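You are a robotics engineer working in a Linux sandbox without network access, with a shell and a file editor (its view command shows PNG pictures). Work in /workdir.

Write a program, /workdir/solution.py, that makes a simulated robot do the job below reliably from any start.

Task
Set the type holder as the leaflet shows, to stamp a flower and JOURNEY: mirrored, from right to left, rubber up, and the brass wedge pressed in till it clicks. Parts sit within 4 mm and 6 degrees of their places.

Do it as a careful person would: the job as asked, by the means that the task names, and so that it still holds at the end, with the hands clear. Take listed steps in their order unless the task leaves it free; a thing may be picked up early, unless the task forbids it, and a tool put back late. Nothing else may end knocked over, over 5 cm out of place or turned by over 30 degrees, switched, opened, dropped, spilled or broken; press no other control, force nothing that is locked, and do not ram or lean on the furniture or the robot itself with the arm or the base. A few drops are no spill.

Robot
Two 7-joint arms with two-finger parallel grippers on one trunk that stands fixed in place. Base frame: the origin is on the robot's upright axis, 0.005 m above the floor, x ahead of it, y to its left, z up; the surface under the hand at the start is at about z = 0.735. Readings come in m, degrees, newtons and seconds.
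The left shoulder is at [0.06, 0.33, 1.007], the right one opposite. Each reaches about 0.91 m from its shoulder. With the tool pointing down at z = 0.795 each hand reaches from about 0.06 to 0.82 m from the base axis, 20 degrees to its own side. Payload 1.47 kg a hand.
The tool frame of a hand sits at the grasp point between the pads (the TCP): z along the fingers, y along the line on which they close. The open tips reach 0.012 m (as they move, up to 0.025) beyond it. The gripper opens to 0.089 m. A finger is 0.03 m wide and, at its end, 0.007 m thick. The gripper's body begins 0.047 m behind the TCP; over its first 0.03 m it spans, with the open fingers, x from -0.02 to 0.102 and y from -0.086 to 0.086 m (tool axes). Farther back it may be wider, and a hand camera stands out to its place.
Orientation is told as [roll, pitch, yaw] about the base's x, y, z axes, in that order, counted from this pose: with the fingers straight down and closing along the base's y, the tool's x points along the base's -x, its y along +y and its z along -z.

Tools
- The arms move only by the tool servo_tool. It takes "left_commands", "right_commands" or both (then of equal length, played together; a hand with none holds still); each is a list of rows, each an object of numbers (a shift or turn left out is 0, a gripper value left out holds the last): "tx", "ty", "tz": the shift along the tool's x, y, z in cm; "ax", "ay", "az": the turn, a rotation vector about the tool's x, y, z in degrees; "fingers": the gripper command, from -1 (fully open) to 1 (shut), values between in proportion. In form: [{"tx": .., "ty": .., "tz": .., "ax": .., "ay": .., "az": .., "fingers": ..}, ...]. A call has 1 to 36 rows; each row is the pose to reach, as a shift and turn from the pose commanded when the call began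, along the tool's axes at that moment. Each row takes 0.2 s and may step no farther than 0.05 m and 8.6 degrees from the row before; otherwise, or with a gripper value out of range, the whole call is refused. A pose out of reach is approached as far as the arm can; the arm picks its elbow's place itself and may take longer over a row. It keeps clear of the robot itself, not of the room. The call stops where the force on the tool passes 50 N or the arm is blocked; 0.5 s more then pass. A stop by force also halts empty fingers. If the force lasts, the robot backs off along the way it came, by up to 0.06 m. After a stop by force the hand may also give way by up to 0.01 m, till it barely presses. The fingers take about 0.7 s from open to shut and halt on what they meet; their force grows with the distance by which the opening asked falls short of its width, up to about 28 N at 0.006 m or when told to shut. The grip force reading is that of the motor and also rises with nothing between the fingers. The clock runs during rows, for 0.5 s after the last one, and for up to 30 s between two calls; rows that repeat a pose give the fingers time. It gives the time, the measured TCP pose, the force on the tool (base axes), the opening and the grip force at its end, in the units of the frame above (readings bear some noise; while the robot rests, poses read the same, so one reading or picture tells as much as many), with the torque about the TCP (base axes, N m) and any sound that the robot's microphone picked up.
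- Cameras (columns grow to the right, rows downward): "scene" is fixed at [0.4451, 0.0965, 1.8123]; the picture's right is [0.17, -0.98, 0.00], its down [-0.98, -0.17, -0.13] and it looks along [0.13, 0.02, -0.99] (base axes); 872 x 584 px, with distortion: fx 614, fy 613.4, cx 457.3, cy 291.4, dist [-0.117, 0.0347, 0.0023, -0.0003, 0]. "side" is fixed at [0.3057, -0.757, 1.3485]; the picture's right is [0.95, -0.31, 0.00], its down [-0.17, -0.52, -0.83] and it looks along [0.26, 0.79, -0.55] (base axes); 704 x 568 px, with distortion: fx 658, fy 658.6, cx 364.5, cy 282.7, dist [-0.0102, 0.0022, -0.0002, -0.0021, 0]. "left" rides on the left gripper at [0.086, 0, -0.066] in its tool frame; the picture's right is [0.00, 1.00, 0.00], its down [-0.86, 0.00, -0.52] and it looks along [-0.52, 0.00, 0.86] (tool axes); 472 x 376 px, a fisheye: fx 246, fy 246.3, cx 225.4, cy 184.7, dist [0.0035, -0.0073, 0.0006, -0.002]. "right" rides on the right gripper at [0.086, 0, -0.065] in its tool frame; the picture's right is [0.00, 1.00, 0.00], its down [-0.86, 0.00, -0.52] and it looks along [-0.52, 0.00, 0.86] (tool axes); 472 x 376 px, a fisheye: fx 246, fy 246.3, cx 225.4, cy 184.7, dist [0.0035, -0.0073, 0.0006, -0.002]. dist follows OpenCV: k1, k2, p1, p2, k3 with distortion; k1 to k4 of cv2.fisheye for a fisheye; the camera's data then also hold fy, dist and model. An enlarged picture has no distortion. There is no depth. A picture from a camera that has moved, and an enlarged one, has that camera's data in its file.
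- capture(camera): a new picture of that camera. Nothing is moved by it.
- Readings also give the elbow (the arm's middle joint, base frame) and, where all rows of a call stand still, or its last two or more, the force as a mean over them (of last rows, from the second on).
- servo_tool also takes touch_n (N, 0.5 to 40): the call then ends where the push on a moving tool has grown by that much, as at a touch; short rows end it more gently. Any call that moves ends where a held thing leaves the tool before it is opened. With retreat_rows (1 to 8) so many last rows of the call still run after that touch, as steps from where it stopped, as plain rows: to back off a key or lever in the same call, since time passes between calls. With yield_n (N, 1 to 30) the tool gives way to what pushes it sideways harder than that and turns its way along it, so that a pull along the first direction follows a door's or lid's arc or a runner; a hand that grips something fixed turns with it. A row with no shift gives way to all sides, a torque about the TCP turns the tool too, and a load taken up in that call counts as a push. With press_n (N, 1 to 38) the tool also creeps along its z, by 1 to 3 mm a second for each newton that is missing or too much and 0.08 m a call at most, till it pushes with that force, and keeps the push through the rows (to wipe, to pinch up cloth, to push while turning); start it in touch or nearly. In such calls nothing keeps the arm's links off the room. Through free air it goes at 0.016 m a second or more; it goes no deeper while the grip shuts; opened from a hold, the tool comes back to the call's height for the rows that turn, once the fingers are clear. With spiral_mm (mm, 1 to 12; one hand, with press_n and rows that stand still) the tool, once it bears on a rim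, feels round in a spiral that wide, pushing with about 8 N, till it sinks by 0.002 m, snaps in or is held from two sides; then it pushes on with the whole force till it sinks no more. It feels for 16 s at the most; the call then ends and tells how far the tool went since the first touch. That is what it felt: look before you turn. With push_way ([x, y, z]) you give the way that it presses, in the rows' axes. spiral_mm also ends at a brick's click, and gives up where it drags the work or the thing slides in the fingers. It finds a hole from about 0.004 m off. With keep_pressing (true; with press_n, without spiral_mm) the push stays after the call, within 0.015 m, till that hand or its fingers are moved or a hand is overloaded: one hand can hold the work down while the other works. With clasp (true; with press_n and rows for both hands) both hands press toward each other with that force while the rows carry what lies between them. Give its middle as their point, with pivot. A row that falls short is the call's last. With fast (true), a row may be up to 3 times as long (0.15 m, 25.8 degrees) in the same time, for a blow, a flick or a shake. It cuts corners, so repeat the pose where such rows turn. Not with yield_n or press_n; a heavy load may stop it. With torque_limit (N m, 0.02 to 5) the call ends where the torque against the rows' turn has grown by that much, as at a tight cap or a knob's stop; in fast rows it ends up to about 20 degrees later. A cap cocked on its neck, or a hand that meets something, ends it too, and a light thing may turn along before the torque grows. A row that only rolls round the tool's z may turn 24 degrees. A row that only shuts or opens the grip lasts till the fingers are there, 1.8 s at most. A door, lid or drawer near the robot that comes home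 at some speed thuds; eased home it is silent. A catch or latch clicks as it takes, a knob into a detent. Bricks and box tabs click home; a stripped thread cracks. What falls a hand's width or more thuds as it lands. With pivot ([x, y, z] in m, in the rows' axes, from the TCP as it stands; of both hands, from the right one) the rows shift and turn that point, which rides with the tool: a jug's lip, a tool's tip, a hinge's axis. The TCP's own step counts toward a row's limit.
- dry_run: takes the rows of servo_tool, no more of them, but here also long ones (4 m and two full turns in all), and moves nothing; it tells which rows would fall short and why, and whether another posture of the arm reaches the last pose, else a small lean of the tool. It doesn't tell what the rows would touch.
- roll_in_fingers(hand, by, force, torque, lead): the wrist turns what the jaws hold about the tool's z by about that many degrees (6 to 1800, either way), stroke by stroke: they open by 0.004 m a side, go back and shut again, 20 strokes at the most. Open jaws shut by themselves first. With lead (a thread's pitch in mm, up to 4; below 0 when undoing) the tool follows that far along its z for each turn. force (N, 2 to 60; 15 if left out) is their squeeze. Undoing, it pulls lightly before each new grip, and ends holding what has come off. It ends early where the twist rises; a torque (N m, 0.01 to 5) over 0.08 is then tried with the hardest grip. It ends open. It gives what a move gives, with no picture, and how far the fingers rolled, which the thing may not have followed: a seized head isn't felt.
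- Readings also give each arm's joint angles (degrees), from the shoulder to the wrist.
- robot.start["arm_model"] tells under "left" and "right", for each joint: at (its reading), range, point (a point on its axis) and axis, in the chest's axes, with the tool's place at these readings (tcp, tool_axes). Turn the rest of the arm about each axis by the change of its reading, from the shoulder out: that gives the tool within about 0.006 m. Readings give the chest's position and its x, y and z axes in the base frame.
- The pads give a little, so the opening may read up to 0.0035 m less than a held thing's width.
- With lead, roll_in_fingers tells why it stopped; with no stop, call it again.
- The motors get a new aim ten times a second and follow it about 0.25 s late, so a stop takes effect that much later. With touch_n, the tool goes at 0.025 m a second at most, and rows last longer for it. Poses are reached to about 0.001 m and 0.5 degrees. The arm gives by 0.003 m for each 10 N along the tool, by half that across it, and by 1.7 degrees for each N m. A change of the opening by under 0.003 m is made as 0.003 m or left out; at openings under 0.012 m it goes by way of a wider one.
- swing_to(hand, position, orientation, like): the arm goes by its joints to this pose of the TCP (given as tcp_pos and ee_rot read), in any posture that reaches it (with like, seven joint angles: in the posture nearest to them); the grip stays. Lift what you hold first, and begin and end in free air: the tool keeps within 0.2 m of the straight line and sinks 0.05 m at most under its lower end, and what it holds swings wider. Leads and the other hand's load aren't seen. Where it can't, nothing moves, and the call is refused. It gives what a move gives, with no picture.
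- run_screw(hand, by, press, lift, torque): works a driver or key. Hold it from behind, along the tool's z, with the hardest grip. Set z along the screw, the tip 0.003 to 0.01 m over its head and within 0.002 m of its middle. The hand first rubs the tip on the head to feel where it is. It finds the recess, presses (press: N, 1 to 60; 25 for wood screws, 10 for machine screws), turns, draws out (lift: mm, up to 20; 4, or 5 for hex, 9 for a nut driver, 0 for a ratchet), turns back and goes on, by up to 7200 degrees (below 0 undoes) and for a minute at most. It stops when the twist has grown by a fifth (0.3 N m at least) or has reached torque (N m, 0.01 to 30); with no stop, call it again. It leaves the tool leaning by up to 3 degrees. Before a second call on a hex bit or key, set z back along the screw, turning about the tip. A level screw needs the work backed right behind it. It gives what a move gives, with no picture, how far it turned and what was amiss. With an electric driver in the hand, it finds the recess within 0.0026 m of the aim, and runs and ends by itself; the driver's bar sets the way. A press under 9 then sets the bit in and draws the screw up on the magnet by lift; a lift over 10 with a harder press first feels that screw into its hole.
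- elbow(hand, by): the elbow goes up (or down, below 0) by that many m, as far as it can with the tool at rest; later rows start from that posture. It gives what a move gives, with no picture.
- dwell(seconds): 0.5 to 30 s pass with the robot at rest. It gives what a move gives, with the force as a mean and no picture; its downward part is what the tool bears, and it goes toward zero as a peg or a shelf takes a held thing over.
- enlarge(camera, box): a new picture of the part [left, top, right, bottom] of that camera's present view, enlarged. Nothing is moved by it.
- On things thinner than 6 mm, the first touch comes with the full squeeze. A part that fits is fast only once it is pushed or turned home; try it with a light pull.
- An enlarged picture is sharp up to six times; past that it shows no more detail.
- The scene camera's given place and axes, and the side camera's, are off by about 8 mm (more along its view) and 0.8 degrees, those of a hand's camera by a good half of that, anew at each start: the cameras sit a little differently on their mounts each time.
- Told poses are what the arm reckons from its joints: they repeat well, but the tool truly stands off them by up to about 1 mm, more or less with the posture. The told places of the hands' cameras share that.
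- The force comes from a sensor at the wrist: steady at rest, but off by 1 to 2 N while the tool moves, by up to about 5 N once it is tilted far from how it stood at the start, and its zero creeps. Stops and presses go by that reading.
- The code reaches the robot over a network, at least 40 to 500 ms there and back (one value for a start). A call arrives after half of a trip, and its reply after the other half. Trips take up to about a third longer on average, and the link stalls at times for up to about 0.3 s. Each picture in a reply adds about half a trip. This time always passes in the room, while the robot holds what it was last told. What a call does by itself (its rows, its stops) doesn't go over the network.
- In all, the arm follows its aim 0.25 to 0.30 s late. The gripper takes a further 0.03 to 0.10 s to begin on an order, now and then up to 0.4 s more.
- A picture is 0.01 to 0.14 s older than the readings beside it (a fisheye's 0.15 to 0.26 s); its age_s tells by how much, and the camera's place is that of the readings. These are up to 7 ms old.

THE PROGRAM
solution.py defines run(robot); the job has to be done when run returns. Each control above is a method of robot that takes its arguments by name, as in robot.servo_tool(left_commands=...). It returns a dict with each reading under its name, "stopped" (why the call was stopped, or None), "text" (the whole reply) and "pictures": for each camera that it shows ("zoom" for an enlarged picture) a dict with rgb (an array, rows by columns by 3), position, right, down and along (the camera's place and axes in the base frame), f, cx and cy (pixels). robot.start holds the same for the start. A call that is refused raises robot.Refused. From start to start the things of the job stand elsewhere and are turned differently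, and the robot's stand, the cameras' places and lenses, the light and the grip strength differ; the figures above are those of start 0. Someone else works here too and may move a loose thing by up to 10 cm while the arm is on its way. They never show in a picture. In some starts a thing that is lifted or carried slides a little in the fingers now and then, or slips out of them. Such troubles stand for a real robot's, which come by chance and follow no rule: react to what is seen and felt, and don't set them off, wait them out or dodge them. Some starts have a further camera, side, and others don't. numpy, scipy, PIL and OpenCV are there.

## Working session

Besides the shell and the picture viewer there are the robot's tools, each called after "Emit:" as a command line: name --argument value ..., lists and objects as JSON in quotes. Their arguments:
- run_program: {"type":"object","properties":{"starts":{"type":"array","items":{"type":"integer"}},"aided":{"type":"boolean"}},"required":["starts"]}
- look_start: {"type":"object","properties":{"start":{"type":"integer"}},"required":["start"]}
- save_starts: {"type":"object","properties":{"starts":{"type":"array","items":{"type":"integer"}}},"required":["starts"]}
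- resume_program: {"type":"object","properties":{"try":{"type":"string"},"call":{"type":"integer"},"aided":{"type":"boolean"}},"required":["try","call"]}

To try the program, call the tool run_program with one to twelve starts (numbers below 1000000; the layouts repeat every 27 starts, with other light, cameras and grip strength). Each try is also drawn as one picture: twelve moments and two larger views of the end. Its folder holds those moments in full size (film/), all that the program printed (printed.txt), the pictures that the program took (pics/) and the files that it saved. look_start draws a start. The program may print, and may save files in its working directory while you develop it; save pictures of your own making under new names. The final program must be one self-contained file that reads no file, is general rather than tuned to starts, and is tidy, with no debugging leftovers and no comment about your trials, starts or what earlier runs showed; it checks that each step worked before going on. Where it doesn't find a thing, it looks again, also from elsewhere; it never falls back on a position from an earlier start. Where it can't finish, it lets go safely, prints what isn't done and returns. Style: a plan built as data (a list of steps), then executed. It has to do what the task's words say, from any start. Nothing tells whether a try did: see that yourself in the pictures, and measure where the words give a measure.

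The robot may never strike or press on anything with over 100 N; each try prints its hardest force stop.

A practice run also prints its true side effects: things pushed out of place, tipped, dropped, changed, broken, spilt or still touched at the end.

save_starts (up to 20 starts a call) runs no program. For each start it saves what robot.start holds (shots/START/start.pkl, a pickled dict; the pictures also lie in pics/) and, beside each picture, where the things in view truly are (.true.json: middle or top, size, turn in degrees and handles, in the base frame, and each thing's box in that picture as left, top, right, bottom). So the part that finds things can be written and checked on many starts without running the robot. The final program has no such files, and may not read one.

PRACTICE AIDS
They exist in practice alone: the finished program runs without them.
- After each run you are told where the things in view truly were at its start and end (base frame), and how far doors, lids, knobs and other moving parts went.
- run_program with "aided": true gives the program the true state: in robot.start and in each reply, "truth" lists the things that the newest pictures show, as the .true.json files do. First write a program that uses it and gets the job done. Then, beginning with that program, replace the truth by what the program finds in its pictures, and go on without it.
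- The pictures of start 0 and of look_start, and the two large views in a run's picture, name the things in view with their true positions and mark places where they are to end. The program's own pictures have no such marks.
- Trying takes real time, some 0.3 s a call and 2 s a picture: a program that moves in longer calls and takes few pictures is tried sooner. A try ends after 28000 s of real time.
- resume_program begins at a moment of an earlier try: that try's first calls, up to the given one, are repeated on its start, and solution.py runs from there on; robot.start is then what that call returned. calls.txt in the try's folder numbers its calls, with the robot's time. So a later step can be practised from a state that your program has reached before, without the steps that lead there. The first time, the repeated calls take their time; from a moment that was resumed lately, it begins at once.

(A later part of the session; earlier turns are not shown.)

```bash
cd /workdir && cat src/d_arm.py src/e_grasps.py
```

```text
# ------------------------------------------------------------------------------------------------
# The arms
# ------------------------------------------------------------------------------------------------

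DOWN = np.diag([-1.0, 1.0, -1.0, 1.0])
WIDE_OPEN = 0.089
WRIST_BEHIND, WRIST_ASIDE, WRIST_REACH = 0.247, 0.076, 0.638
ARRIVAL = np.array([2 * MM] * 3 + [1.0] * 3)
PARK_HEIGHT, PARK_JOINTS = 0.95, [-40, -45, 0, 155, 0, 70, 0]


def tool_pose(position, heading, pitch=0.0):
    """The tool pointing down with its camera's side towards `heading`, then pitched camera-up."""
    return shift(*position) @ turn("z", heading + 180) @ DOWN @ turn("y", pitch)


def heading_of(tool):
    return bearing(tool[:3, 1]) + 90


def tip_length(opening):
    """How far the fingertips reach beyond the TCP."""
    return float(np.interp(opening, np.array([0, 11, 22, 33, 44, 67, 89]) * MM,
                           np.array([24.0, 24.8, 25.0, 24.4, 23.5, 19.0, 11.9]) * MM))


class Link:
    """The robot's controls, its latest readings, and the sounds that it has heard."""

    def __init__(self, robot):
        self.robot, self.readings, self.sounds = robot, robot.start, ""

    def call(self, control, **arguments):
        try:
            reply = getattr(self.robot, control)(**arguments)
        except self.robot.Refused as refusal:
            raise Trouble(f"{control} was refused: {refusal}") from refusal
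        if "left_tcp_pos" in reply:
            self.readings = reply
        self.sounds += str(reply.get("heard", ""))
        if reply.get('heard'): log('heard', reply['heard'])
        return reply

    def zoom(self, camera, whole, points):
        """The enlarged part of the camera's whole view that holds the points."""
        rows, columns = whole.picture["rgb"].shape[:2]
        pixels = whole.project(points)[0]
        size = np.clip(pixels.max(axis=0) - pixels.min(axis=0), columns / 6, [columns, rows])
        low = np.clip((pixels.max(axis=0) + pixels.min(axis=0) - size) / 2, 0, [columns, rows] - size)
        box = [int(value) for value in (*low, *(low + size))]
        return View(self.call("enlarge", camera=camera, box=box)["pictures"]["zoom"], whole.fix, whole.tone)


class Arm:
    def __init__(self, link, hand):
        self.link, self.hand, self.side = link, hand, 1 if hand == "left" else -1
        start = link.robot.start
        self.shoulder = np.add(start["chest position"], start["arm_model"][hand]["point"][0])
        self.bias = np.zeros(3)  # added to its readings, so that both arms agree on where the holder is
        self.camera = View(start["pictures"][hand], np.eye(4), None)
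        self.mount = inverse(self.pose) @ self.camera.told
        self.home = tool_pose([0.26, 0.5 * self.side, PARK_HEIGHT], 40 * self.side)
        self.aim = self.pose    # the pose it is told to hold; the readings scatter about that
        self.calibrated = False

    def reading(self, name):
        return np.array(self.link.readings[f"{self.hand}_{name}"], float)

    @property
    def pose(self):
        pose = shift(*self.reading("tcp_pos") + self.bias)
        pose[:3, :3] = Rotation.from_euler("xyz", self.reading("ee_rot"), degrees=True).as_matrix()
        return pose @ DOWN

    @property
    def opening(self):
        return float(self.reading("finger_gap"))

    def outward(self, tool):
        """The bearing from the shoulder to the wrist."""
        return bearing(carry(tool, [0, 0, -WRIST_BEHIND]) - self.shoulder)

    def twist(self, tool):
        """The wrist's roll: zero with the camera's side outward; it cannot pass 180 degrees."""
        return wrap(heading_of(tool) - self.outward(tool))

    def stretch(self, tool):
        """How far the wrist is from the shoulder."""
        way = carry(tool, [0, 0, -WRIST_BEHIND]) - self.shoulder
        return float(np.linalg.norm(way - WRIST_ASIDE * unit(way - tool[:3, 2] * (way @ tool[:3, 2]))))

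    def reaches(self, *tools):
        return all(0.22 < self.stretch(tool) < WRIST_REACH and abs(self.twist(tool)) < 155 for tool in tools)

    def strain(self, tool):
        """A cost that grows towards the ends of the arm's range."""
        leaning_back = max(0.0, -tool[:2, 2] @ unit((tool[:3, 3] - self.shoulder)[:2]) - 0.5)
        return (self.twist(tool) / 120) ** 2 + max(0.0, self.stretch(tool) - 0.6) / 0.02 + 50 * leaning_back

    def waypoints(self, targets, stride):
        """Poses on straight lines through the targets, turning the way round that the wrist allows."""
        poses, start = [], self.aim
        roll = self.side * self.reading("joint angles")[6]
        twist = roll + wrap(self.twist(start) - roll)
        for end in targets:
            swing = self.twist(end) - twist + wrap(self.outward(end) - self.outward(start))
            if angle_between(start, end) < 20:
                swing = wrap(swing)
            tilt = motion(inverse(start) @ turn("z", -swing) @ end)[3:]
            way = end[:3, 3] - start[:3, 3]
            count = max(1, int(np.ceil(max(np.linalg.norm(way) / stride, np.hypot(swing, np.linalg.norm(tilt)) / 7.5))))
            for share in np.arange(1, count + 1) / count:
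                pose = turn("z", share * swing) @ start @ nudge([0, 0, 0, *(share * tilt)])
                pose[:3, 3] = start[:3, 3] + share * way
                poses.append(pose)
            start, twist = end, self.twist(end)
        return poses

    def move(self, *targets, stride=0.04, opening=None, **stops):
        """Move through the targets. Returns the last reply; a stop ends the move."""
        poses = self.waypoints(targets, stride)
        grip = {} if opening is None else {"fingers": float(np.clip(1 - 2 * opening / WIDE_OPEN, -1, 1))}
        for first in range(0, len(poses), 20):
            rows = []
            for pose in poses[first:first + 20]:
                values = motion(inverse(self.aim) @ pose) * [100, 100, 100, 1, 1, 1]
                rows.append(dict(zip(("tx", "ty", "tz", "ax", "ay", "az"), map(float, values)), **grip))
            reply = self.link.call("servo_tool", **{f"{self.hand}_commands": rows}, **stops)
            miss = motion(inverse(pose) @ self.pose)
            arrived = not reply["stopped"] and np.abs(miss / ARRIVAL).max() < 1
            self.aim = pose @ nudge(0.15 * miss) if arrived else self.pose
            if "left the tool" in str(reply["stopped"]):
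                log("lost", self.pose[:3, 3])
                raise Trouble(f"the part slipped out of the {self.hand} hand")
            if reply["stopped"]:
                break
        return reply

    def go(self, *targets, **options):
        """A move through free air, which has to arrive."""
        reply = self.move(*targets, **options)
        miss = np.linalg.norm(self.pose[:3, 3] - targets[-1][:3, 3])
        if miss > 0.012 or angle_between(self.pose, targets[-1]) > 4:
            raise Trouble(f"the {self.hand} hand fell {miss / MM:.0f} mm short ({reply['stopped']})")

    def push(self, way):
        """Shift the aim while the tool bears on something, and so doesn't follow it."""
        aim = shift(*way) @ self.aim
        if not self.move(aim, aim)["stopped"]:
            self.aim = aim

    def grip(self, opening):
        self.move(self.aim, opening=opening)

    def park(self):
        """Rise, and swing out of the scene camera's sight into a plain posture with the elbow up."""
        if np.linalg.norm(self.pose[:3, 3] - self.home[:3, 3]) > 0.01:
            if self.pose[2, 3] < PARK_HEIGHT - 0.02:
                way = self.pose[:3, 3] + 0.3 * (self.shoulder - self.pose[:3, 3]) * [1, 1, 0]
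                self.move(tool_pose([*way[:2], PARK_HEIGHT], heading_of(self.pose)), opening=WIDE_OPEN)
            self.link.call("swing_to", hand=self.hand, position=self.home[:3, 3].tolist(), like=PARK_JOINTS,
                           orientation=[0.0, 0.0, wrap(heading_of(self.home) + 180)])
            self.aim = self.pose

    def look(self, points):
        """A close picture of the points, once the arm has come to rest."""
        self.link.call("dwell", seconds=0.5)
        self.camera.told = self.pose @ self.mount
        view = self.link.zoom(self.hand, self.camera, points)
        view.told = shift(*self.bias) @ view.told
        return view


# ------------------------------------------------------------------------------------------------
# Choosing grasps
# ------------------------------------------------------------------------------------------------

CARRY_HEIGHT = 0.052      # of a carried part's foot over the table: clear of the type in the holder
FINGER_WIDTH = 0.030
FINGER_INSET = 1.5 * MM   # the fingers stay this far from the face that meets the line already set
TIP_OVER = 80.0           # a part turned this far settles on its next face


def gripper_boxes(width, opening):
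    """Low and high corners of the boxes that a hand fills while it shuts from `opening` to `width`."""
    tip, inner, outer = tip_length(width) / MM, width / 2 / MM, opening / 2 / MM
    finger = [(-15, inner, tip - 13, 15, outer + 7.5, tip), (-15, inner, tip - 45, 15, outer + 13, tip - 13),
              (-15, inner, -47, 15, outer + 25, tip - 45)]
    boxes = finger + [(x0, -y1, z0, x1, -y0, z1) for x0, y0, z0, x1, y1, z1 in finger]
    boxes += [(-22, -70, -100, 22, 70, -47), (0, -25, -110, 102, 25, -47), (-65, -55, -320, 65, 55, -100)]
    return np.array(boxes).reshape(-1, 2, 3) * MM


def clearance(tool, boxes, obstacles, table):
    """The least distance from the hand to the obstacles and the table."""
    points = carry(inverse(tool), obstacles)[:, None]
    gaps = np.maximum(np.maximum(boxes[:, 0] - points, points - boxes[:, 1]), 0)
    lowest = tool[2, 3] + np.minimum(boxes[:, 0] * tool[2, :3], boxes[:, 1] * tool[2, :3]).sum(axis=1).min()
    return min(np.sqrt((gaps ** 2).sum(axis=2).min()), lowest - table)


@dataclass
class Move:
    """One way to take a part and put it somewhere."""
    kind: Callable
    arm: Arm
    part: Part
    grasp: np.ndarray     # the tool's pose in the part's frame
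    width: float
    opening: float
    goal: np.ndarray      # the part's pose as it is let go
    cost: float


def grasps(bench, part, heading, pitch, offsets, bites):
    """Grasps from above with the camera's side towards `heading`: (tool in the part's frame, width, cost)."""
    pose = bench.poses[part.name]
    across = turn("z", heading)[:3, 1] @ pose[:3, :3]
    axis = np.argmax(np.abs(across))
    closing = pose[:3, axis] * np.sign(across[axis])
    frame = shift(*bench.middle(part, pose)) @ turn("z", bearing(closing) - 90) @ turn("x", np.degrees(np.arcsin(closing[2])))
    width, height = part.size[axis] * bench.mm, np.abs(frame[:3, 2] @ pose[:3, :3]) @ part.size * bench.mm
    for offset, bite in itertools.product(offsets, bites):
        tool = frame @ tool_pose([offset, 0, height / 2 - bite], 0, pitch) @ shift(z=-tip_length(width))
        yield inverse(pose) @ tool, width, 500 * (bites[0] - bite)


def on_spot(bench, part, spot, turning):
    """The part's pose when it is turned so and touches the mat at the spot."""
    pose = bench.turned(part, bench.poses[part.name], turning)
    return shift(*(spot - bench.middle(part, pose))[:2], bench.table - bench.box(part, pose)[:, 2].min()) @ pose


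def seating(bench, part):
    """Straight into the holder. The fingers overhang only towards the brass end, where no type stands yet."""
    pose, full = bench.poses[part.name], min(12.0, FLOOR_HEIGHT + part.size[2] - HOLDER_HEIGHT - 2.5) * bench.mm
    overhang = FINGER_WIDTH / 2 + FINGER_INSET - part.size[0] / 2 * bench.mm
    for alike, side in itertools.product(part.alike, (-1, 1)):
        heading = bearing(side * (pose @ turn("z", alike))[:3, 0])
        for grasp, width, cost in grasps(bench, part, heading, 0, [-side * overhang], [full, 7 * MM]):
            yield grasp, width, bench.place(part) @ turn("z", -alike), cost


def tipping(bench, part):
    """A quarter turn about the fingers' closing line, which brings the part's top nearer to straight up."""
    pose = bench.poses[part.name]
    for heading, pitch in itertools.product(side_headings(pose), (-20, -12)):
        if turn("z", heading)[:3, 0] @ pose[:3, 2] > 0.9 or pose[2, 2] < -0.9:
            for grasp, width, cost in grasps(bench, part, heading, pitch, [6 * MM, 10 * MM], [12 * MM, 9 * MM, 7 * MM]):
                for spot, way in itertools.product(bench.free_spots, (-90, 90)):
                    goal = on_spot(bench, part, spot, turn("z", way) @ turn("y", -TIP_OVER) @ turn("z", -heading))
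                    yield grasp, width, goal, cost + (pitch + 20) / 4


def shifting(bench, part, pitches=(0, 15, 28, 40), bites=(11, 6.5)):
    """To a free spot, lying as it does now. The tool may lean to reach farther."""
    pose = bench.poses[part.name]
    spots = [spot for spot in bench.free_spots if np.linalg.norm((spot - pose[:3, 3])[:2]) > 0.04][:2]
    for heading, pitch, offset in itertools.product(side_headings(pose), pitches, (0, -6, 6, -11, 11)):
        for grasp, width, cost in grasps(bench, part, heading, pitch, [offset * MM], np.multiply(bites, MM)):
            for spot, way in itertools.product(spots, (-90, 0, 90)):
                yield grasp, width, on_spot(bench, part, spot, turn("z", way - heading)), cost + (abs(pitch) + abs(offset)) / 10


def rescuing(bench, part):
    """To a free spot from wherever it fell, by as little as sticks out."""
    return shifting(bench, part, (0, -15, 15, 30), (14, 11, 8, 6, 4, 2.5, 1.4))


def choose_move(bench, arms, part, kinds):
    """The best move of the first kind that can be made without touching anything else, or None."""
    pose, obstacles = bench.poses[part.name], bench.obstacles(part)
    for kind in kinds:
        moves = []
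        for (grasp, width, goal, cost), arm in itertools.product(kind(bench, part), arms):
            ends = [pose @ grasp, goal @ grasp]
            if arm.reaches(*ends, *(shift(z=CARRY_HEIGHT) @ end for end in ends)):
                cost += sum(arm.strain(end) for end in ends) + 3 * (not arm.calibrated)
                cost += 5 * np.linalg.norm(goal[:2, 3] - MEETING_POINT)
                moves += [Move(kind, arm, part, grasp, width, width + play, goal, cost + extra)
                          for play, extra in ((0.014, 0), (0.007, 2))]
        best = None
        for move in sorted(moves, key=lambda move: move.cost):
            if best and best.cost < move.cost:
                break
            boxes = gripper_boxes(move.width, move.opening)
            room = clearance(pose @ move.grasp, boxes, obstacles, bench.table)
            if room > 1.2 * MM and (kind is seating or clearance(move.goal @ move.grasp, boxes, obstacles, bench.table) > 2 * MM):
                move.cost += max(0.0, 5 - room / MM) * (0.3 if kind is rescuing else 1)
                best = move if not best or move.cost < best.cost else best
        if best:
            return best
    return None


def choose_press(bench, arms):
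    """The arm and tool pose that put the shut fingertips on the wedge, clear of the taller type beside it."""
    options = []
    for arm, side in itertools.product([arm for arm in arms if arm.calibrated], (-90, 90)):
        tips = carry(bench.shape(bench.holder), [PLACES[WEDGE.name] - 3, 0, FLOOR_HEIGHT + WEDGE.size[2]])
        tool = tool_pose(tips + UP * tip_length(0), bearing(bench.holder[:3, 0]) + side)
        if arm.reaches(tool) and clearance(tool, gripper_boxes(0, 0), bench.obstacles(WEDGE), bench.table) > 0.5 * MM:
            options.append((arm.strain(tool) + np.linalg.norm(arm.pose[:3, 3] - tips), arm, tool))
    if not options:
        raise Trouble("no hand can get at the wedge")
    return min(options, key=lambda option: option[0])[1:]
```

```bash
cd /workdir && cat src/f_job.py
```

```text
# ------------------------------------------------------------------------------------------------
# The job
# ------------------------------------------------------------------------------------------------

# Views of the holder for calibration: wrist roll, pitch, distance, and the point looked at along it.
CALIBRATION_VIEWS = [(0, 0, 0.22, 0.0), (-120, 0, 0.08, 0.04), (-65, 25, 0.08, -0.04), (-40, 0, 0.08, -0.04),
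                     (0, 30, 0.20, 0.0), (65, 25, 0.08, 0.04), (120, 0, 0.08, -0.04), (100, 0, 0.20, 0.0)]
IN_HAND_DOUBT = [4 * MM, 1.5 * MM, 4 * MM, 0.3, 5, 1.0]
IN_HOLDER_DOUBT = [4 * MM, 1.5 * MM, 2 * MM, 2, 2, 2]
ENTRY_GAP = 2.0 * MM      # from the neighbour, while a part goes down beside it
TOUCH, HARDEST_PRESS = 3.0, 40.0


class Job:
    def __init__(self, robot):
        self.link = Link(robot)
        self.arms = [Arm(self.link, "right"), Arm(self.link, "left")]
        self.bench = Bench(TABLE_HEIGHT)
        self.scene_fix = np.eye(4)
        self.before = None       # the scene camera's view before the last part was taken from the mat
        self.unsure = set()      # parts that need a close look before they are taken
        self.confirmed = set()   # parts seen in their places with the hands away
        self.held = None         # the move under way
        self.way_back = None     # where its part can be put down if it goes wrong

    # Looking ------------------------------------------------------------------------------------

    def overview(self):
        self.park()
        picture = self.link.call("capture", camera="scene")["pictures"]["scene"]
        return View(picture, self.scene_fix, mat_tone(picture, level_grid([0.55, 0, self.bench.table], 0.2, 0.35, 0.004)))

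    def holder_close_up(self, view):
        return self.link.zoom("scene", view, carry(self.bench.holder, corners([-0.15, -0.07, 0], [0.15, 0.07, 0])))

    def look_from(self, arm, point, heading, pitch, distance, points):
        """A picture with the tool aimed at a point, leaning back towards the shoulder if need be, or None."""
        pivot = shift(*point) @ turn("z", bearing(point - arm.shoulder))
        hand, leaflet = gripper_boxes(WIDE_OPEN, WIDE_OPEN), np.vstack([self.bench.leaflet, np.zeros(3)])
        for lean in range(0, 41, 4):
            aimed = tool_pose(point, heading, pitch) @ shift(z=-distance - lean * MM)
            tool = pivot @ turn("y", -lean) @ inverse(pivot) @ aimed
            if arm.reaches(tool) and clearance(tool, hand, leaflet, self.bench.table + 0.03) > 0.015:
                self.travel(arm, tool, opening=WIDE_OPEN)
                return arm.look(points)
        return None

    def calibrate(self, arm):
        """Find the hand camera's true place from views of the holder. The first arm also measures the holder."""
        bench, first = self.bench, not any(other.calibrated for other in self.arms)
        outward, box = bearing(bench.holder[:3, 3] - arm.shoulder), np.vstack(bench.holder_boxes())
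        box += (box - box.mean(axis=0)) * 0.2
        arm.camera.fix[:], arm.bias = np.eye(4), np.zeros(3)
        views = [self.look_from(arm, carry(bench.holder, [along, 0, 0.012]), outward + roll, pitch, distance, box)
                 for roll, pitch, distance, along in CALIBRATION_VIEWS]
        views = [view for view in views if view]
        if len(views) < 4:
            raise Trouble(f"the {arm.hand} camera cannot be brought round the holder")
        grid = level_grid(bench.holder[:3, 3], 0.12, 0.15, 0.004)
        arm.camera.tone = np.median([mat_tone(view.picture, grid) for view in views], axis=0)
        measured = replace(bench)
        share = measured.calibrate([View(view.picture, view.fix, arm.camera.tone) for view in views],
                                   *((0.02, 0.03) if first else (1 * MM, 0.002)))
        log("calib", arm.hand, len(views), share, measured.holder[:3, 3], bearing(measured.holder[:3, 0]), measured.scale, arm.camera.fix[:3, 3] / MM)
        if share < 0.55:
            raise Trouble(f"the holder's edges were not clear to the {arm.hand} camera")
        if first:
            self.bench = measured
        arm.bias, arm.calibrated = (self.bench.holder - measured.holder)[:3, 3], True
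        arm.aim = shift(*arm.bias) @ arm.aim

    def measure_holder(self):
        """Find the holder from afar, measure it with each hand's camera, and correct the scene camera by it."""
        self.scene_fix[:] = np.eye(4)
        if not any(arm.calibrated for arm in self.arms):
            view, bench = self.overview(), self.bench
            rough, _ = match_holder(view, np.array([0.6, -0.05, bench.table]), 0.25, range(0, 180, 3), (0.97, 1.04), 3 * MM)
            bench.holder, bench.leaflet = brass_end_first(view, rough), leaflet_points(view, bench.table)
        for arm in sorted(self.arms, key=lambda arm: np.linalg.norm(arm.shoulder - self.bench.holder[:3, 3])):
            if not arm.calibrated:
                self.calibrate(arm)
        view, bench = self.overview(), self.bench
        close = self.holder_close_up(view)
        share = replace(bench).calibrate([close], 1e-5, 1e-5)
        log("scene", share, self.scene_fix[:3, 3] / MM)
        if share < 0.5:
            raise Trouble("the holder's edges were not clear to the scene camera")
        bench.holder, bench.leaflet = brass_end_first(close, bench.holder), leaflet_points(view, bench.table)
        self.before = view

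    def survey(self, view):
        """Bring the places of the loose parts up to date. Returns the spots of things that are not told yet."""
        bench = self.bench
        spots, bench.free_spots = table_map(view, self.before, bench)
        for part in [PARTS[name] for name in bench.poses if not bench.is_seated(PARTS[name])]:
            gaps = [np.linalg.norm((spot - bench.middle(part, bench.poses[part.name]))[:2]) for spot in spots]
            if gaps and min(gaps) < 0.009:
                del spots[int(np.argmin(gaps))]
            else:
                del bench.poses[part.name]
        seen = []
        for spot in spots if bench.missing() else []:
            if not any(within(box[:, :2], spot) for box in bench.holder_boxes()):
                around = spot + corners([-0.035, -0.035, 0], [0.035, 0.035, 0])
                close = next((close for _, close in seen if close.shows(around).all()), None)
                seen.append((spot, close or self.link.zoom("scene", view, around)))
        bench.identify([part for part in bench.missing() if part.glyph], seen, FACES[:1], 0.7)
        self.unsure.update(part.name for part in bench.missing())
        bench.identify(bench.missing(), seen, FACES, 0.5)
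        return [spot for spot in spots if not bench.explains(spot)]

    def examine(self, part, spot, eye):
        """Look at a spot from all sides and note how the part lies there. Tells whether flat on the mat."""
        bench, pose = self.bench, self.bench.poses.pop(part.name, None)
        low, high = (np.append(cast(spot[None], eye, bench.table + z), bench.table + z) for z in (0.007, 0.055))
        target = (low + high) / 2 if pose is None else spot
        region = np.vstack([end + corners([-0.024] * 3, [0.024] * 3) for end in (low, high if pose is None else spot)])
        arm = min(self.arms, key=lambda arm: np.linalg.norm(arm.shoulder - spot))
        headings = sorted(side_headings(bench.holder if pose is None else pose),
                          key=lambda heading: wrap(heading - bearing(spot - arm.shoulder)))
        views = [self.look_from(arm, target + 0.02 * turn("z", heading)[:3, 0], heading, 0, 0.075, region) for heading in headings]
        views = [view for view in views if view]
        if not views:
            return False
        if np.linalg.norm((spot - bench.place(part)[:3, 3])[:2]) < 0.012 and any(self.shows_seated(part, view) for view in views):
            return False
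        box = None
        flat = pose is not None and bench.tell_face(part, views, pose)
        if not flat or flat.share < 0.75:
            box = bench.find_box(part, views, low, high)
            log("box", part.name, box.share, box.evidence, carry(inverse(bench.holder), bench.middle(part, box.pose)) / MM, bench.middle(part, box.pose), box.pose[2, :3])
            flat = bench.tell_face(part, views, box.pose)
        log("examine", part.name, len(views), flat.share, bench.middle(part, flat.pose), flat.pose[:3, 2])
        if flat.share >= 0.75:
            bench.poses[part.name] = flat.pose
            self.unsure.discard(part.name)
        elif box.share > 0.5:
            bench.poses[part.name] = box.pose
        return flat.share >= 0.75

    def find(self, part):
        """Make sure of where the part is. Tells whether it rests flat on the mat."""
        view, bench = self.overview(), self.bench
        spots = self.survey(view)
        flat = part.name in bench.poses and part.name not in self.unsure
        if part.name in bench.poses:
            spots.insert(0, bench.middle(part, bench.poses[part.name]))
        for spot in spots:
            flat = flat or self.examine(part, spot, view.eye)
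            if part.name in bench.poses:
                self.before = view if flat else self.before
                return flat
        raise Trouble(f"the {part.name} was not found")

    def relocate(self, arm, part):
        """Measure a part on the mat from where the hand is."""
        bench, pose = self.bench, self.bench.poses.pop(part.name)
        view = arm.look(bench.box(part, pose, 0.012))
        poses = [bench.turned(part, pose, turn("z", angle)) for angle in (0, -6, 6, -12, 12)]
        sighting = bench.refine(part, [view], bench.match(part, view, poses, 0.012)[1])
        log("relocate", part.name, round(sighting.share, 2), (sighting.pose - pose)[:3, 3] / MM, angle_between(sighting.pose, pose))
        if sighting.share < 0.6:
            raise Trouble(f"the {part.name} is not where it was seen")
        bench.poses[part.name] = sighting.pose

    def shows_seated(self, part, view):
        """Whether a hand camera's view shows the part in its place; if so, its pose is noted."""
        bench = self.bench
        sighting = bench.gauge(part, view, bench.place(part), IN_HOLDER_DOUBT)
        log("seated", part.name, (inverse(bench.place(part)) @ sighting.pose)[:3, 3] / MM, angle_between(bench.place(part), sighting.pose), "share", round(sighting.share * 100))
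        if sighting.share > 0.6 and bench.is_place(part, sighting.pose):
            bench.poses[part.name] = sighting.pose
            bench.seated.add(part.name)
        return bench.is_seated(part)

    def inspect(self):
        """Look the holder over from above, and from close by where a part doesn't show in its place."""
        view, bench = self.overview(), self.bench
        close = self.holder_close_up(view)
        for part in [part for part in PARTS.values() if bench.is_seated(part)]:
            sighting = bench.gauge(part, close, bench.place(part), [2 * MM, MM, 0.1 * MM, 0.1, 0.1, 3])
            log("inspect", part.name, sighting.share, motion(inverse(bench.place(part)) @ sighting.pose)[[0, 1, 5]] * [1e3, 1e3, 1])
            if sighting.share < 0.5 or not bench.is_place(part, sighting.pose):
                bench.seated.remove(part.name)
                self.examine(part, bench.middle(part, bench.place(part)), view.eye)
                self.park()
                if not bench.is_seated(part):
                    self.unsure.add(part.name)
                    raise Trouble(f"the {part.name} does not show in its place")
            self.confirmed.add(part.name)

    # Moving -------------------------------------------------------------------------------------

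    def park(self):
        for arm in self.arms:
            arm.park()

    def travel(self, arm, target, **options):
        """Go through the free air over the parts, turning only where the leaflet is far enough."""
        for other in self.arms:
            if other is not arm:
                other.park()
        front = np.min(self.bench.leaflet[:, 0], initial=np.inf) - 0.05
        ends = [shift(x=front - end[0, 3]) @ end for end in (arm.aim, target) if end[0, 3] > front]
        arm.go(*ends, target, **options)

    def holds(self):
        return self.held is not None and self.held.arm.opening > self.held.width / 2

    def pick(self, move):
        arm, part, bench = move.arm, move.part, self.bench
        self.travel(arm, shift(z=CARRY_HEIGHT) @ bench.poses[part.name] @ move.grasp, opening=move.opening)
        if move.kind is not rescuing:
            self.relocate(arm, part)
        pose = bench.poses.pop(part.name)
        tool = pose @ move.grasp
        if clearance(tool, gripper_boxes(move.width, move.opening), bench.obstacles(part), bench.table) < 0.3 * MM:
            raise Trouble(f"there is less room round the {part.name} than it seemed")
        arm.go(shift(z=0.03) @ tool)
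        arm.go(shift(z=0.018) @ tool)
        deeper = 1.2 * MM if move.kind is rescuing else 0
        if arm.move(shift(z=-deeper) @ tool, stride=0.003, touch_n=TOUCH)["stopped"] and arm.pose[2, 3] > tool[2, 3] + 2 * MM:
            raise Trouble(f"a finger met something beside the {part.name}")
        arm.grip(0.0)
        log("grip", part.name, arm.hand, arm.opening / MM, move.width / MM, (inverse(tool) @ arm.pose)[:3, 3] / MM, arm.reading("force"), arm.reading("joint angles"))
        self.held, self.way_back = move, move.goal if move.kind is rescuing else pose
        move.grasp = inverse(pose) @ arm.pose
        if not self.holds():
            raise Trouble(f"the fingers shut without the {part.name} between them")
        arm.go(shift(z=0.004) @ arm.aim, shift(z=CARRY_HEIGHT) @ arm.aim, stride=0.02)

    def release(self):
        move, self.held = self.held, None
        move.arm.grip(move.opening)
        move.arm.move(shift(z=0.02) @ move.arm.aim, shift(z=CARRY_HEIGHT) @ move.arm.aim, stride=0.02)

    def put_down(self, goal):
        arm, tool = self.held.arm, goal @ self.held.grasp
        self.travel(arm, shift(z=CARRY_HEIGHT) @ tool)
        if not arm.move(shift(z=0.012) @ tool, stride=0.01, touch_n=2 * TOUCH)["stopped"]:
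            arm.move(shift(z=-0.004) @ tool, stride=MM, touch_n=TOUCH)
        log("put", (arm.pose - tool)[:3, 3] / MM, arm.reading("joint angles"))
        self.release()

    def sight_holder(self, arm, view):
        """The holder's pose, corrected by the stretch of it that shows in front of the fingers."""
        bench, to_tool = self.bench, inverse(arm.pose) @ self.bench.shape(self.bench.holder)

        def edges_from(eye):
            return [edges.only(carry(to_tool, edges.points)[:, 0] > -0.01) for edges in holder_edges(eye)]

        def moved(x):
            return bench.holder @ nudge([x[0], x[1], 0, 0, 0, x[2]])

        x, borne_out = fit([view], edges_from, lambda x: bench.shape(moved(x)), [0.5 * MM, MM, 0.5], (1.5, 1, 0.6), 0.15)
        log("holder", x * [1e3, 1e3, 1], borne_out.sum(), len(borne_out))
        return moved(x) if borne_out.sum() >= 15 else bench.holder

    def aim(self, move):
        """Measure the part in the fingers and the holder under it; gives the tool's pose that seats it."""
        arm, part, bench = move.arm, move.part, self.bench
        self.travel(arm, shift(z=CARRY_HEIGHT - FLOOR_HEIGHT * bench.mm) @ move.goal @ move.grasp)
        held = arm.pose @ inverse(move.grasp)
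        ahead = carry(arm.pose, corners([0, -0.03, 0], [0.055, 0.03, 0])) * [1, 1, 0] + UP * (bench.table + 0.023)
        view = arm.look(np.vstack([bench.box(part, held, 0.006), ahead]))
        sighting = bench.gauge(part, view, held, IN_HAND_DOUBT, held_edges)
        log("in hand", round(sighting.share, 2), motion(inverse(held) @ sighting.pose) * [1e3, 1e3, 1e3, 1, 1, 1])
        if sighting.share < 0.5 or not self.holds():
            raise Trouble(f"the {part.name} does not show as it should in the fingers")
        move.grasp = inverse(sighting.pose) @ arm.pose
        if clearance(move.goal @ move.grasp, gripper_boxes(move.width, move.width), bench.obstacles(part), bench.table) <= 0:
            log("tight", part.name)
        return self.sight_holder(arm, view) @ inverse(bench.holder) @ move.goal @ move.grasp

    def lower(self, move, tool):
        """Feel the part down beside the line, up to it, and onto the floor or pin. Tells whether it got in."""
        arm, bench = move.arm, self.bench
        rim = (HOLDER_HEIGHT - FLOOR_HEIGHT) * bench.mm
        closing = rim + 0.002 if move.part is WEDGE else 0.003
        beside = shift(*-ENTRY_GAP * bench.holder[:3, 0]) @ tool

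        def descend(pose, height, stride, force):
            reply = arm.move(shift(z=height) @ pose, stride=stride, touch_n=force)
            log("  ", round(height / MM, 1), inverse(bench.holder)[:3, :3] @ (arm.pose @ inverse(move.grasp) - tool @ inverse(move.grasp))[:3, 3] / MM, "STOP" if reply["stopped"] else "", inverse(bench.holder)[:3, :3] @ arm.reading("force"))
            return arm.pose[2, 3] - tool[2, 3]

        arm.move(shift(z=0.034) @ beside)
        if descend(beside, rim + 0.002, 0.003, TOUCH) > rim + 0.0035:
            return False
        if move.part is not WEDGE and descend(beside, closing, MM, 2 * TOUCH) > rim - 0.004:
            return False
        descend(tool, closing, 0.7 * MM, TOUCH)
        below = shift(z=tool[2, 3] - arm.aim[2, 3]) @ arm.aim
        return descend(below, -0.003, MM, (4 if move.part is WEDGE else 1.5) * TOUCH) < rim / 2

    def seat(self, move):
        arm, part, bench = move.arm, move.part, self.bench
        for aside in (0, MM, -MM):
            if self.lower(move, shift(*aside * bench.holder[:3, 1]) @ self.aim(move)):
                break
            arm.move(shift(z=0.015) @ arm.aim)
        else:
            raise Trouble(f"the {part.name} does not go into the channel")
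        self.release()
        if not self.shows_seated(part, arm.look(bench.box(part, bench.place(part), 0.012))):
            raise Trouble(f"the {part.name} does not sit in its place")

    def set_part(self, part):
        """Bring a part to its place, first standing it up or bringing it within reach if need be."""
        for _ in range(6):
            flat = self.find(part)
            if self.bench.is_seated(part):
                return
            kinds = [seating if is_upright(self.bench.poses[part.name]) else tipping, shifting] if flat else []
            move = choose_move(self.bench, self.arms, part, kinds + [rescuing])
            self.unsure.add(part.name)
            if not move:
                raise Trouble(f"no hand can get at the {part.name}")
            log("move", part.name, move.arm.hand, move.kind.__name__, round(move.cost, 1), move.opening, move.goal[:3, 3])
            self.pick(move)
            if move.kind is seating:
                return self.seat(move)
            self.put_down(move.goal)
            self.unsure.discard(part.name)
        raise Trouble(f"the {part.name} could not be brought to the holder")

    def has_clicked(self):
        return "snap" in self.link.sounds or "click" in self.link.sounds

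    def press_wedge(self):
        """Press on the wedge with the shut fingertips, harder step by step, giving way to any side force."""
        arm, tool = choose_press(self.bench, self.arms)
        self.travel(arm, shift(z=0.04) @ tool, opening=0.0)
        arm.go(shift(z=0.012) @ tool)
        arm.move(shift(z=-0.004) @ tool, stride=MM, touch_n=TOUCH)
        touching = arm.aim
        log("touch", arm.hand, (arm.pose - tool)[:3, 3] / MM, arm.reading("force"), arm.opening)
        for _ in range(30):
            force = arm.reading("force")
            if self.has_clicked() or force[2] > HARDEST_PRESS:
                break
            arm.push(np.array([0.4 * force[0], 0.4 * force[1], -2.0]) * MM)
        log("pressed", _, (arm.pose - tool)[:3, 3] / MM, force)
        arm.move(touching, shift(z=CARRY_HEIGHT) @ touching, stride=0.01)
        if not self.has_clicked():
            raise Trouble(f"the wedge did not click under {force[2]:.0f} N")

    def recover(self):
        """Raise the hands over everything, and put down what is held."""
        for arm in self.arms:
            if arm.pose[2, 3] < self.bench.table + 0.11:
                arm.move(shift(z=self.bench.table + 0.12 - arm.pose[2, 3]) @ arm.aim, stride=0.02)
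        if self.holds():
            self.put_down(self.way_back)
        self.held = None


@dataclass
class Step:
    text: str
    do: Callable
    is_done: Callable


def setting(part, text):
    return Step(text, lambda job: job.set_part(part), lambda job: job.bench.is_seated(part) or job.has_clicked())


PLAN = [Step("measure the holder", Job.measure_holder, lambda job: job.before is not None),
        *(setting(block, f"set the {block.name} block") for block in BLOCKS),
        Step("look over the line", Job.inspect, lambda job: len(job.confirmed) >= len(BLOCKS)),
        setting(WEDGE, "set the wedge on its pin"),
        Step("press the wedge in till it clicks", Job.press_wedge, Job.has_clicked),
        Step("take the hands away and look over the stamp", Job.inspect, lambda job: len(job.confirmed) == len(PARTS))]
TRIES = 8


def run(robot):
    """Do the first step of the plan that isn't done, until none is left or one has used up its tries."""
    job, tries = Job(robot), Counter()
    while True:
        open_steps = list(itertools.dropwhile(lambda step: step.is_done(job), PLAN))
        if not open_steps or tries[open_steps[0].text] == TRIES:
            break
        step = open_steps[0]
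        tries[step.text] += 1
        for action in (step.do, Job.recover, Job.recover):
            try:
                action(job)
                break
            except Trouble as trouble:
                print(f"{step.text}: {trouble}")
    if open_steps:
        job.park()
    print("Not done: " + "; ".join(step.text for step in open_steps) if open_steps else "Done.")
```

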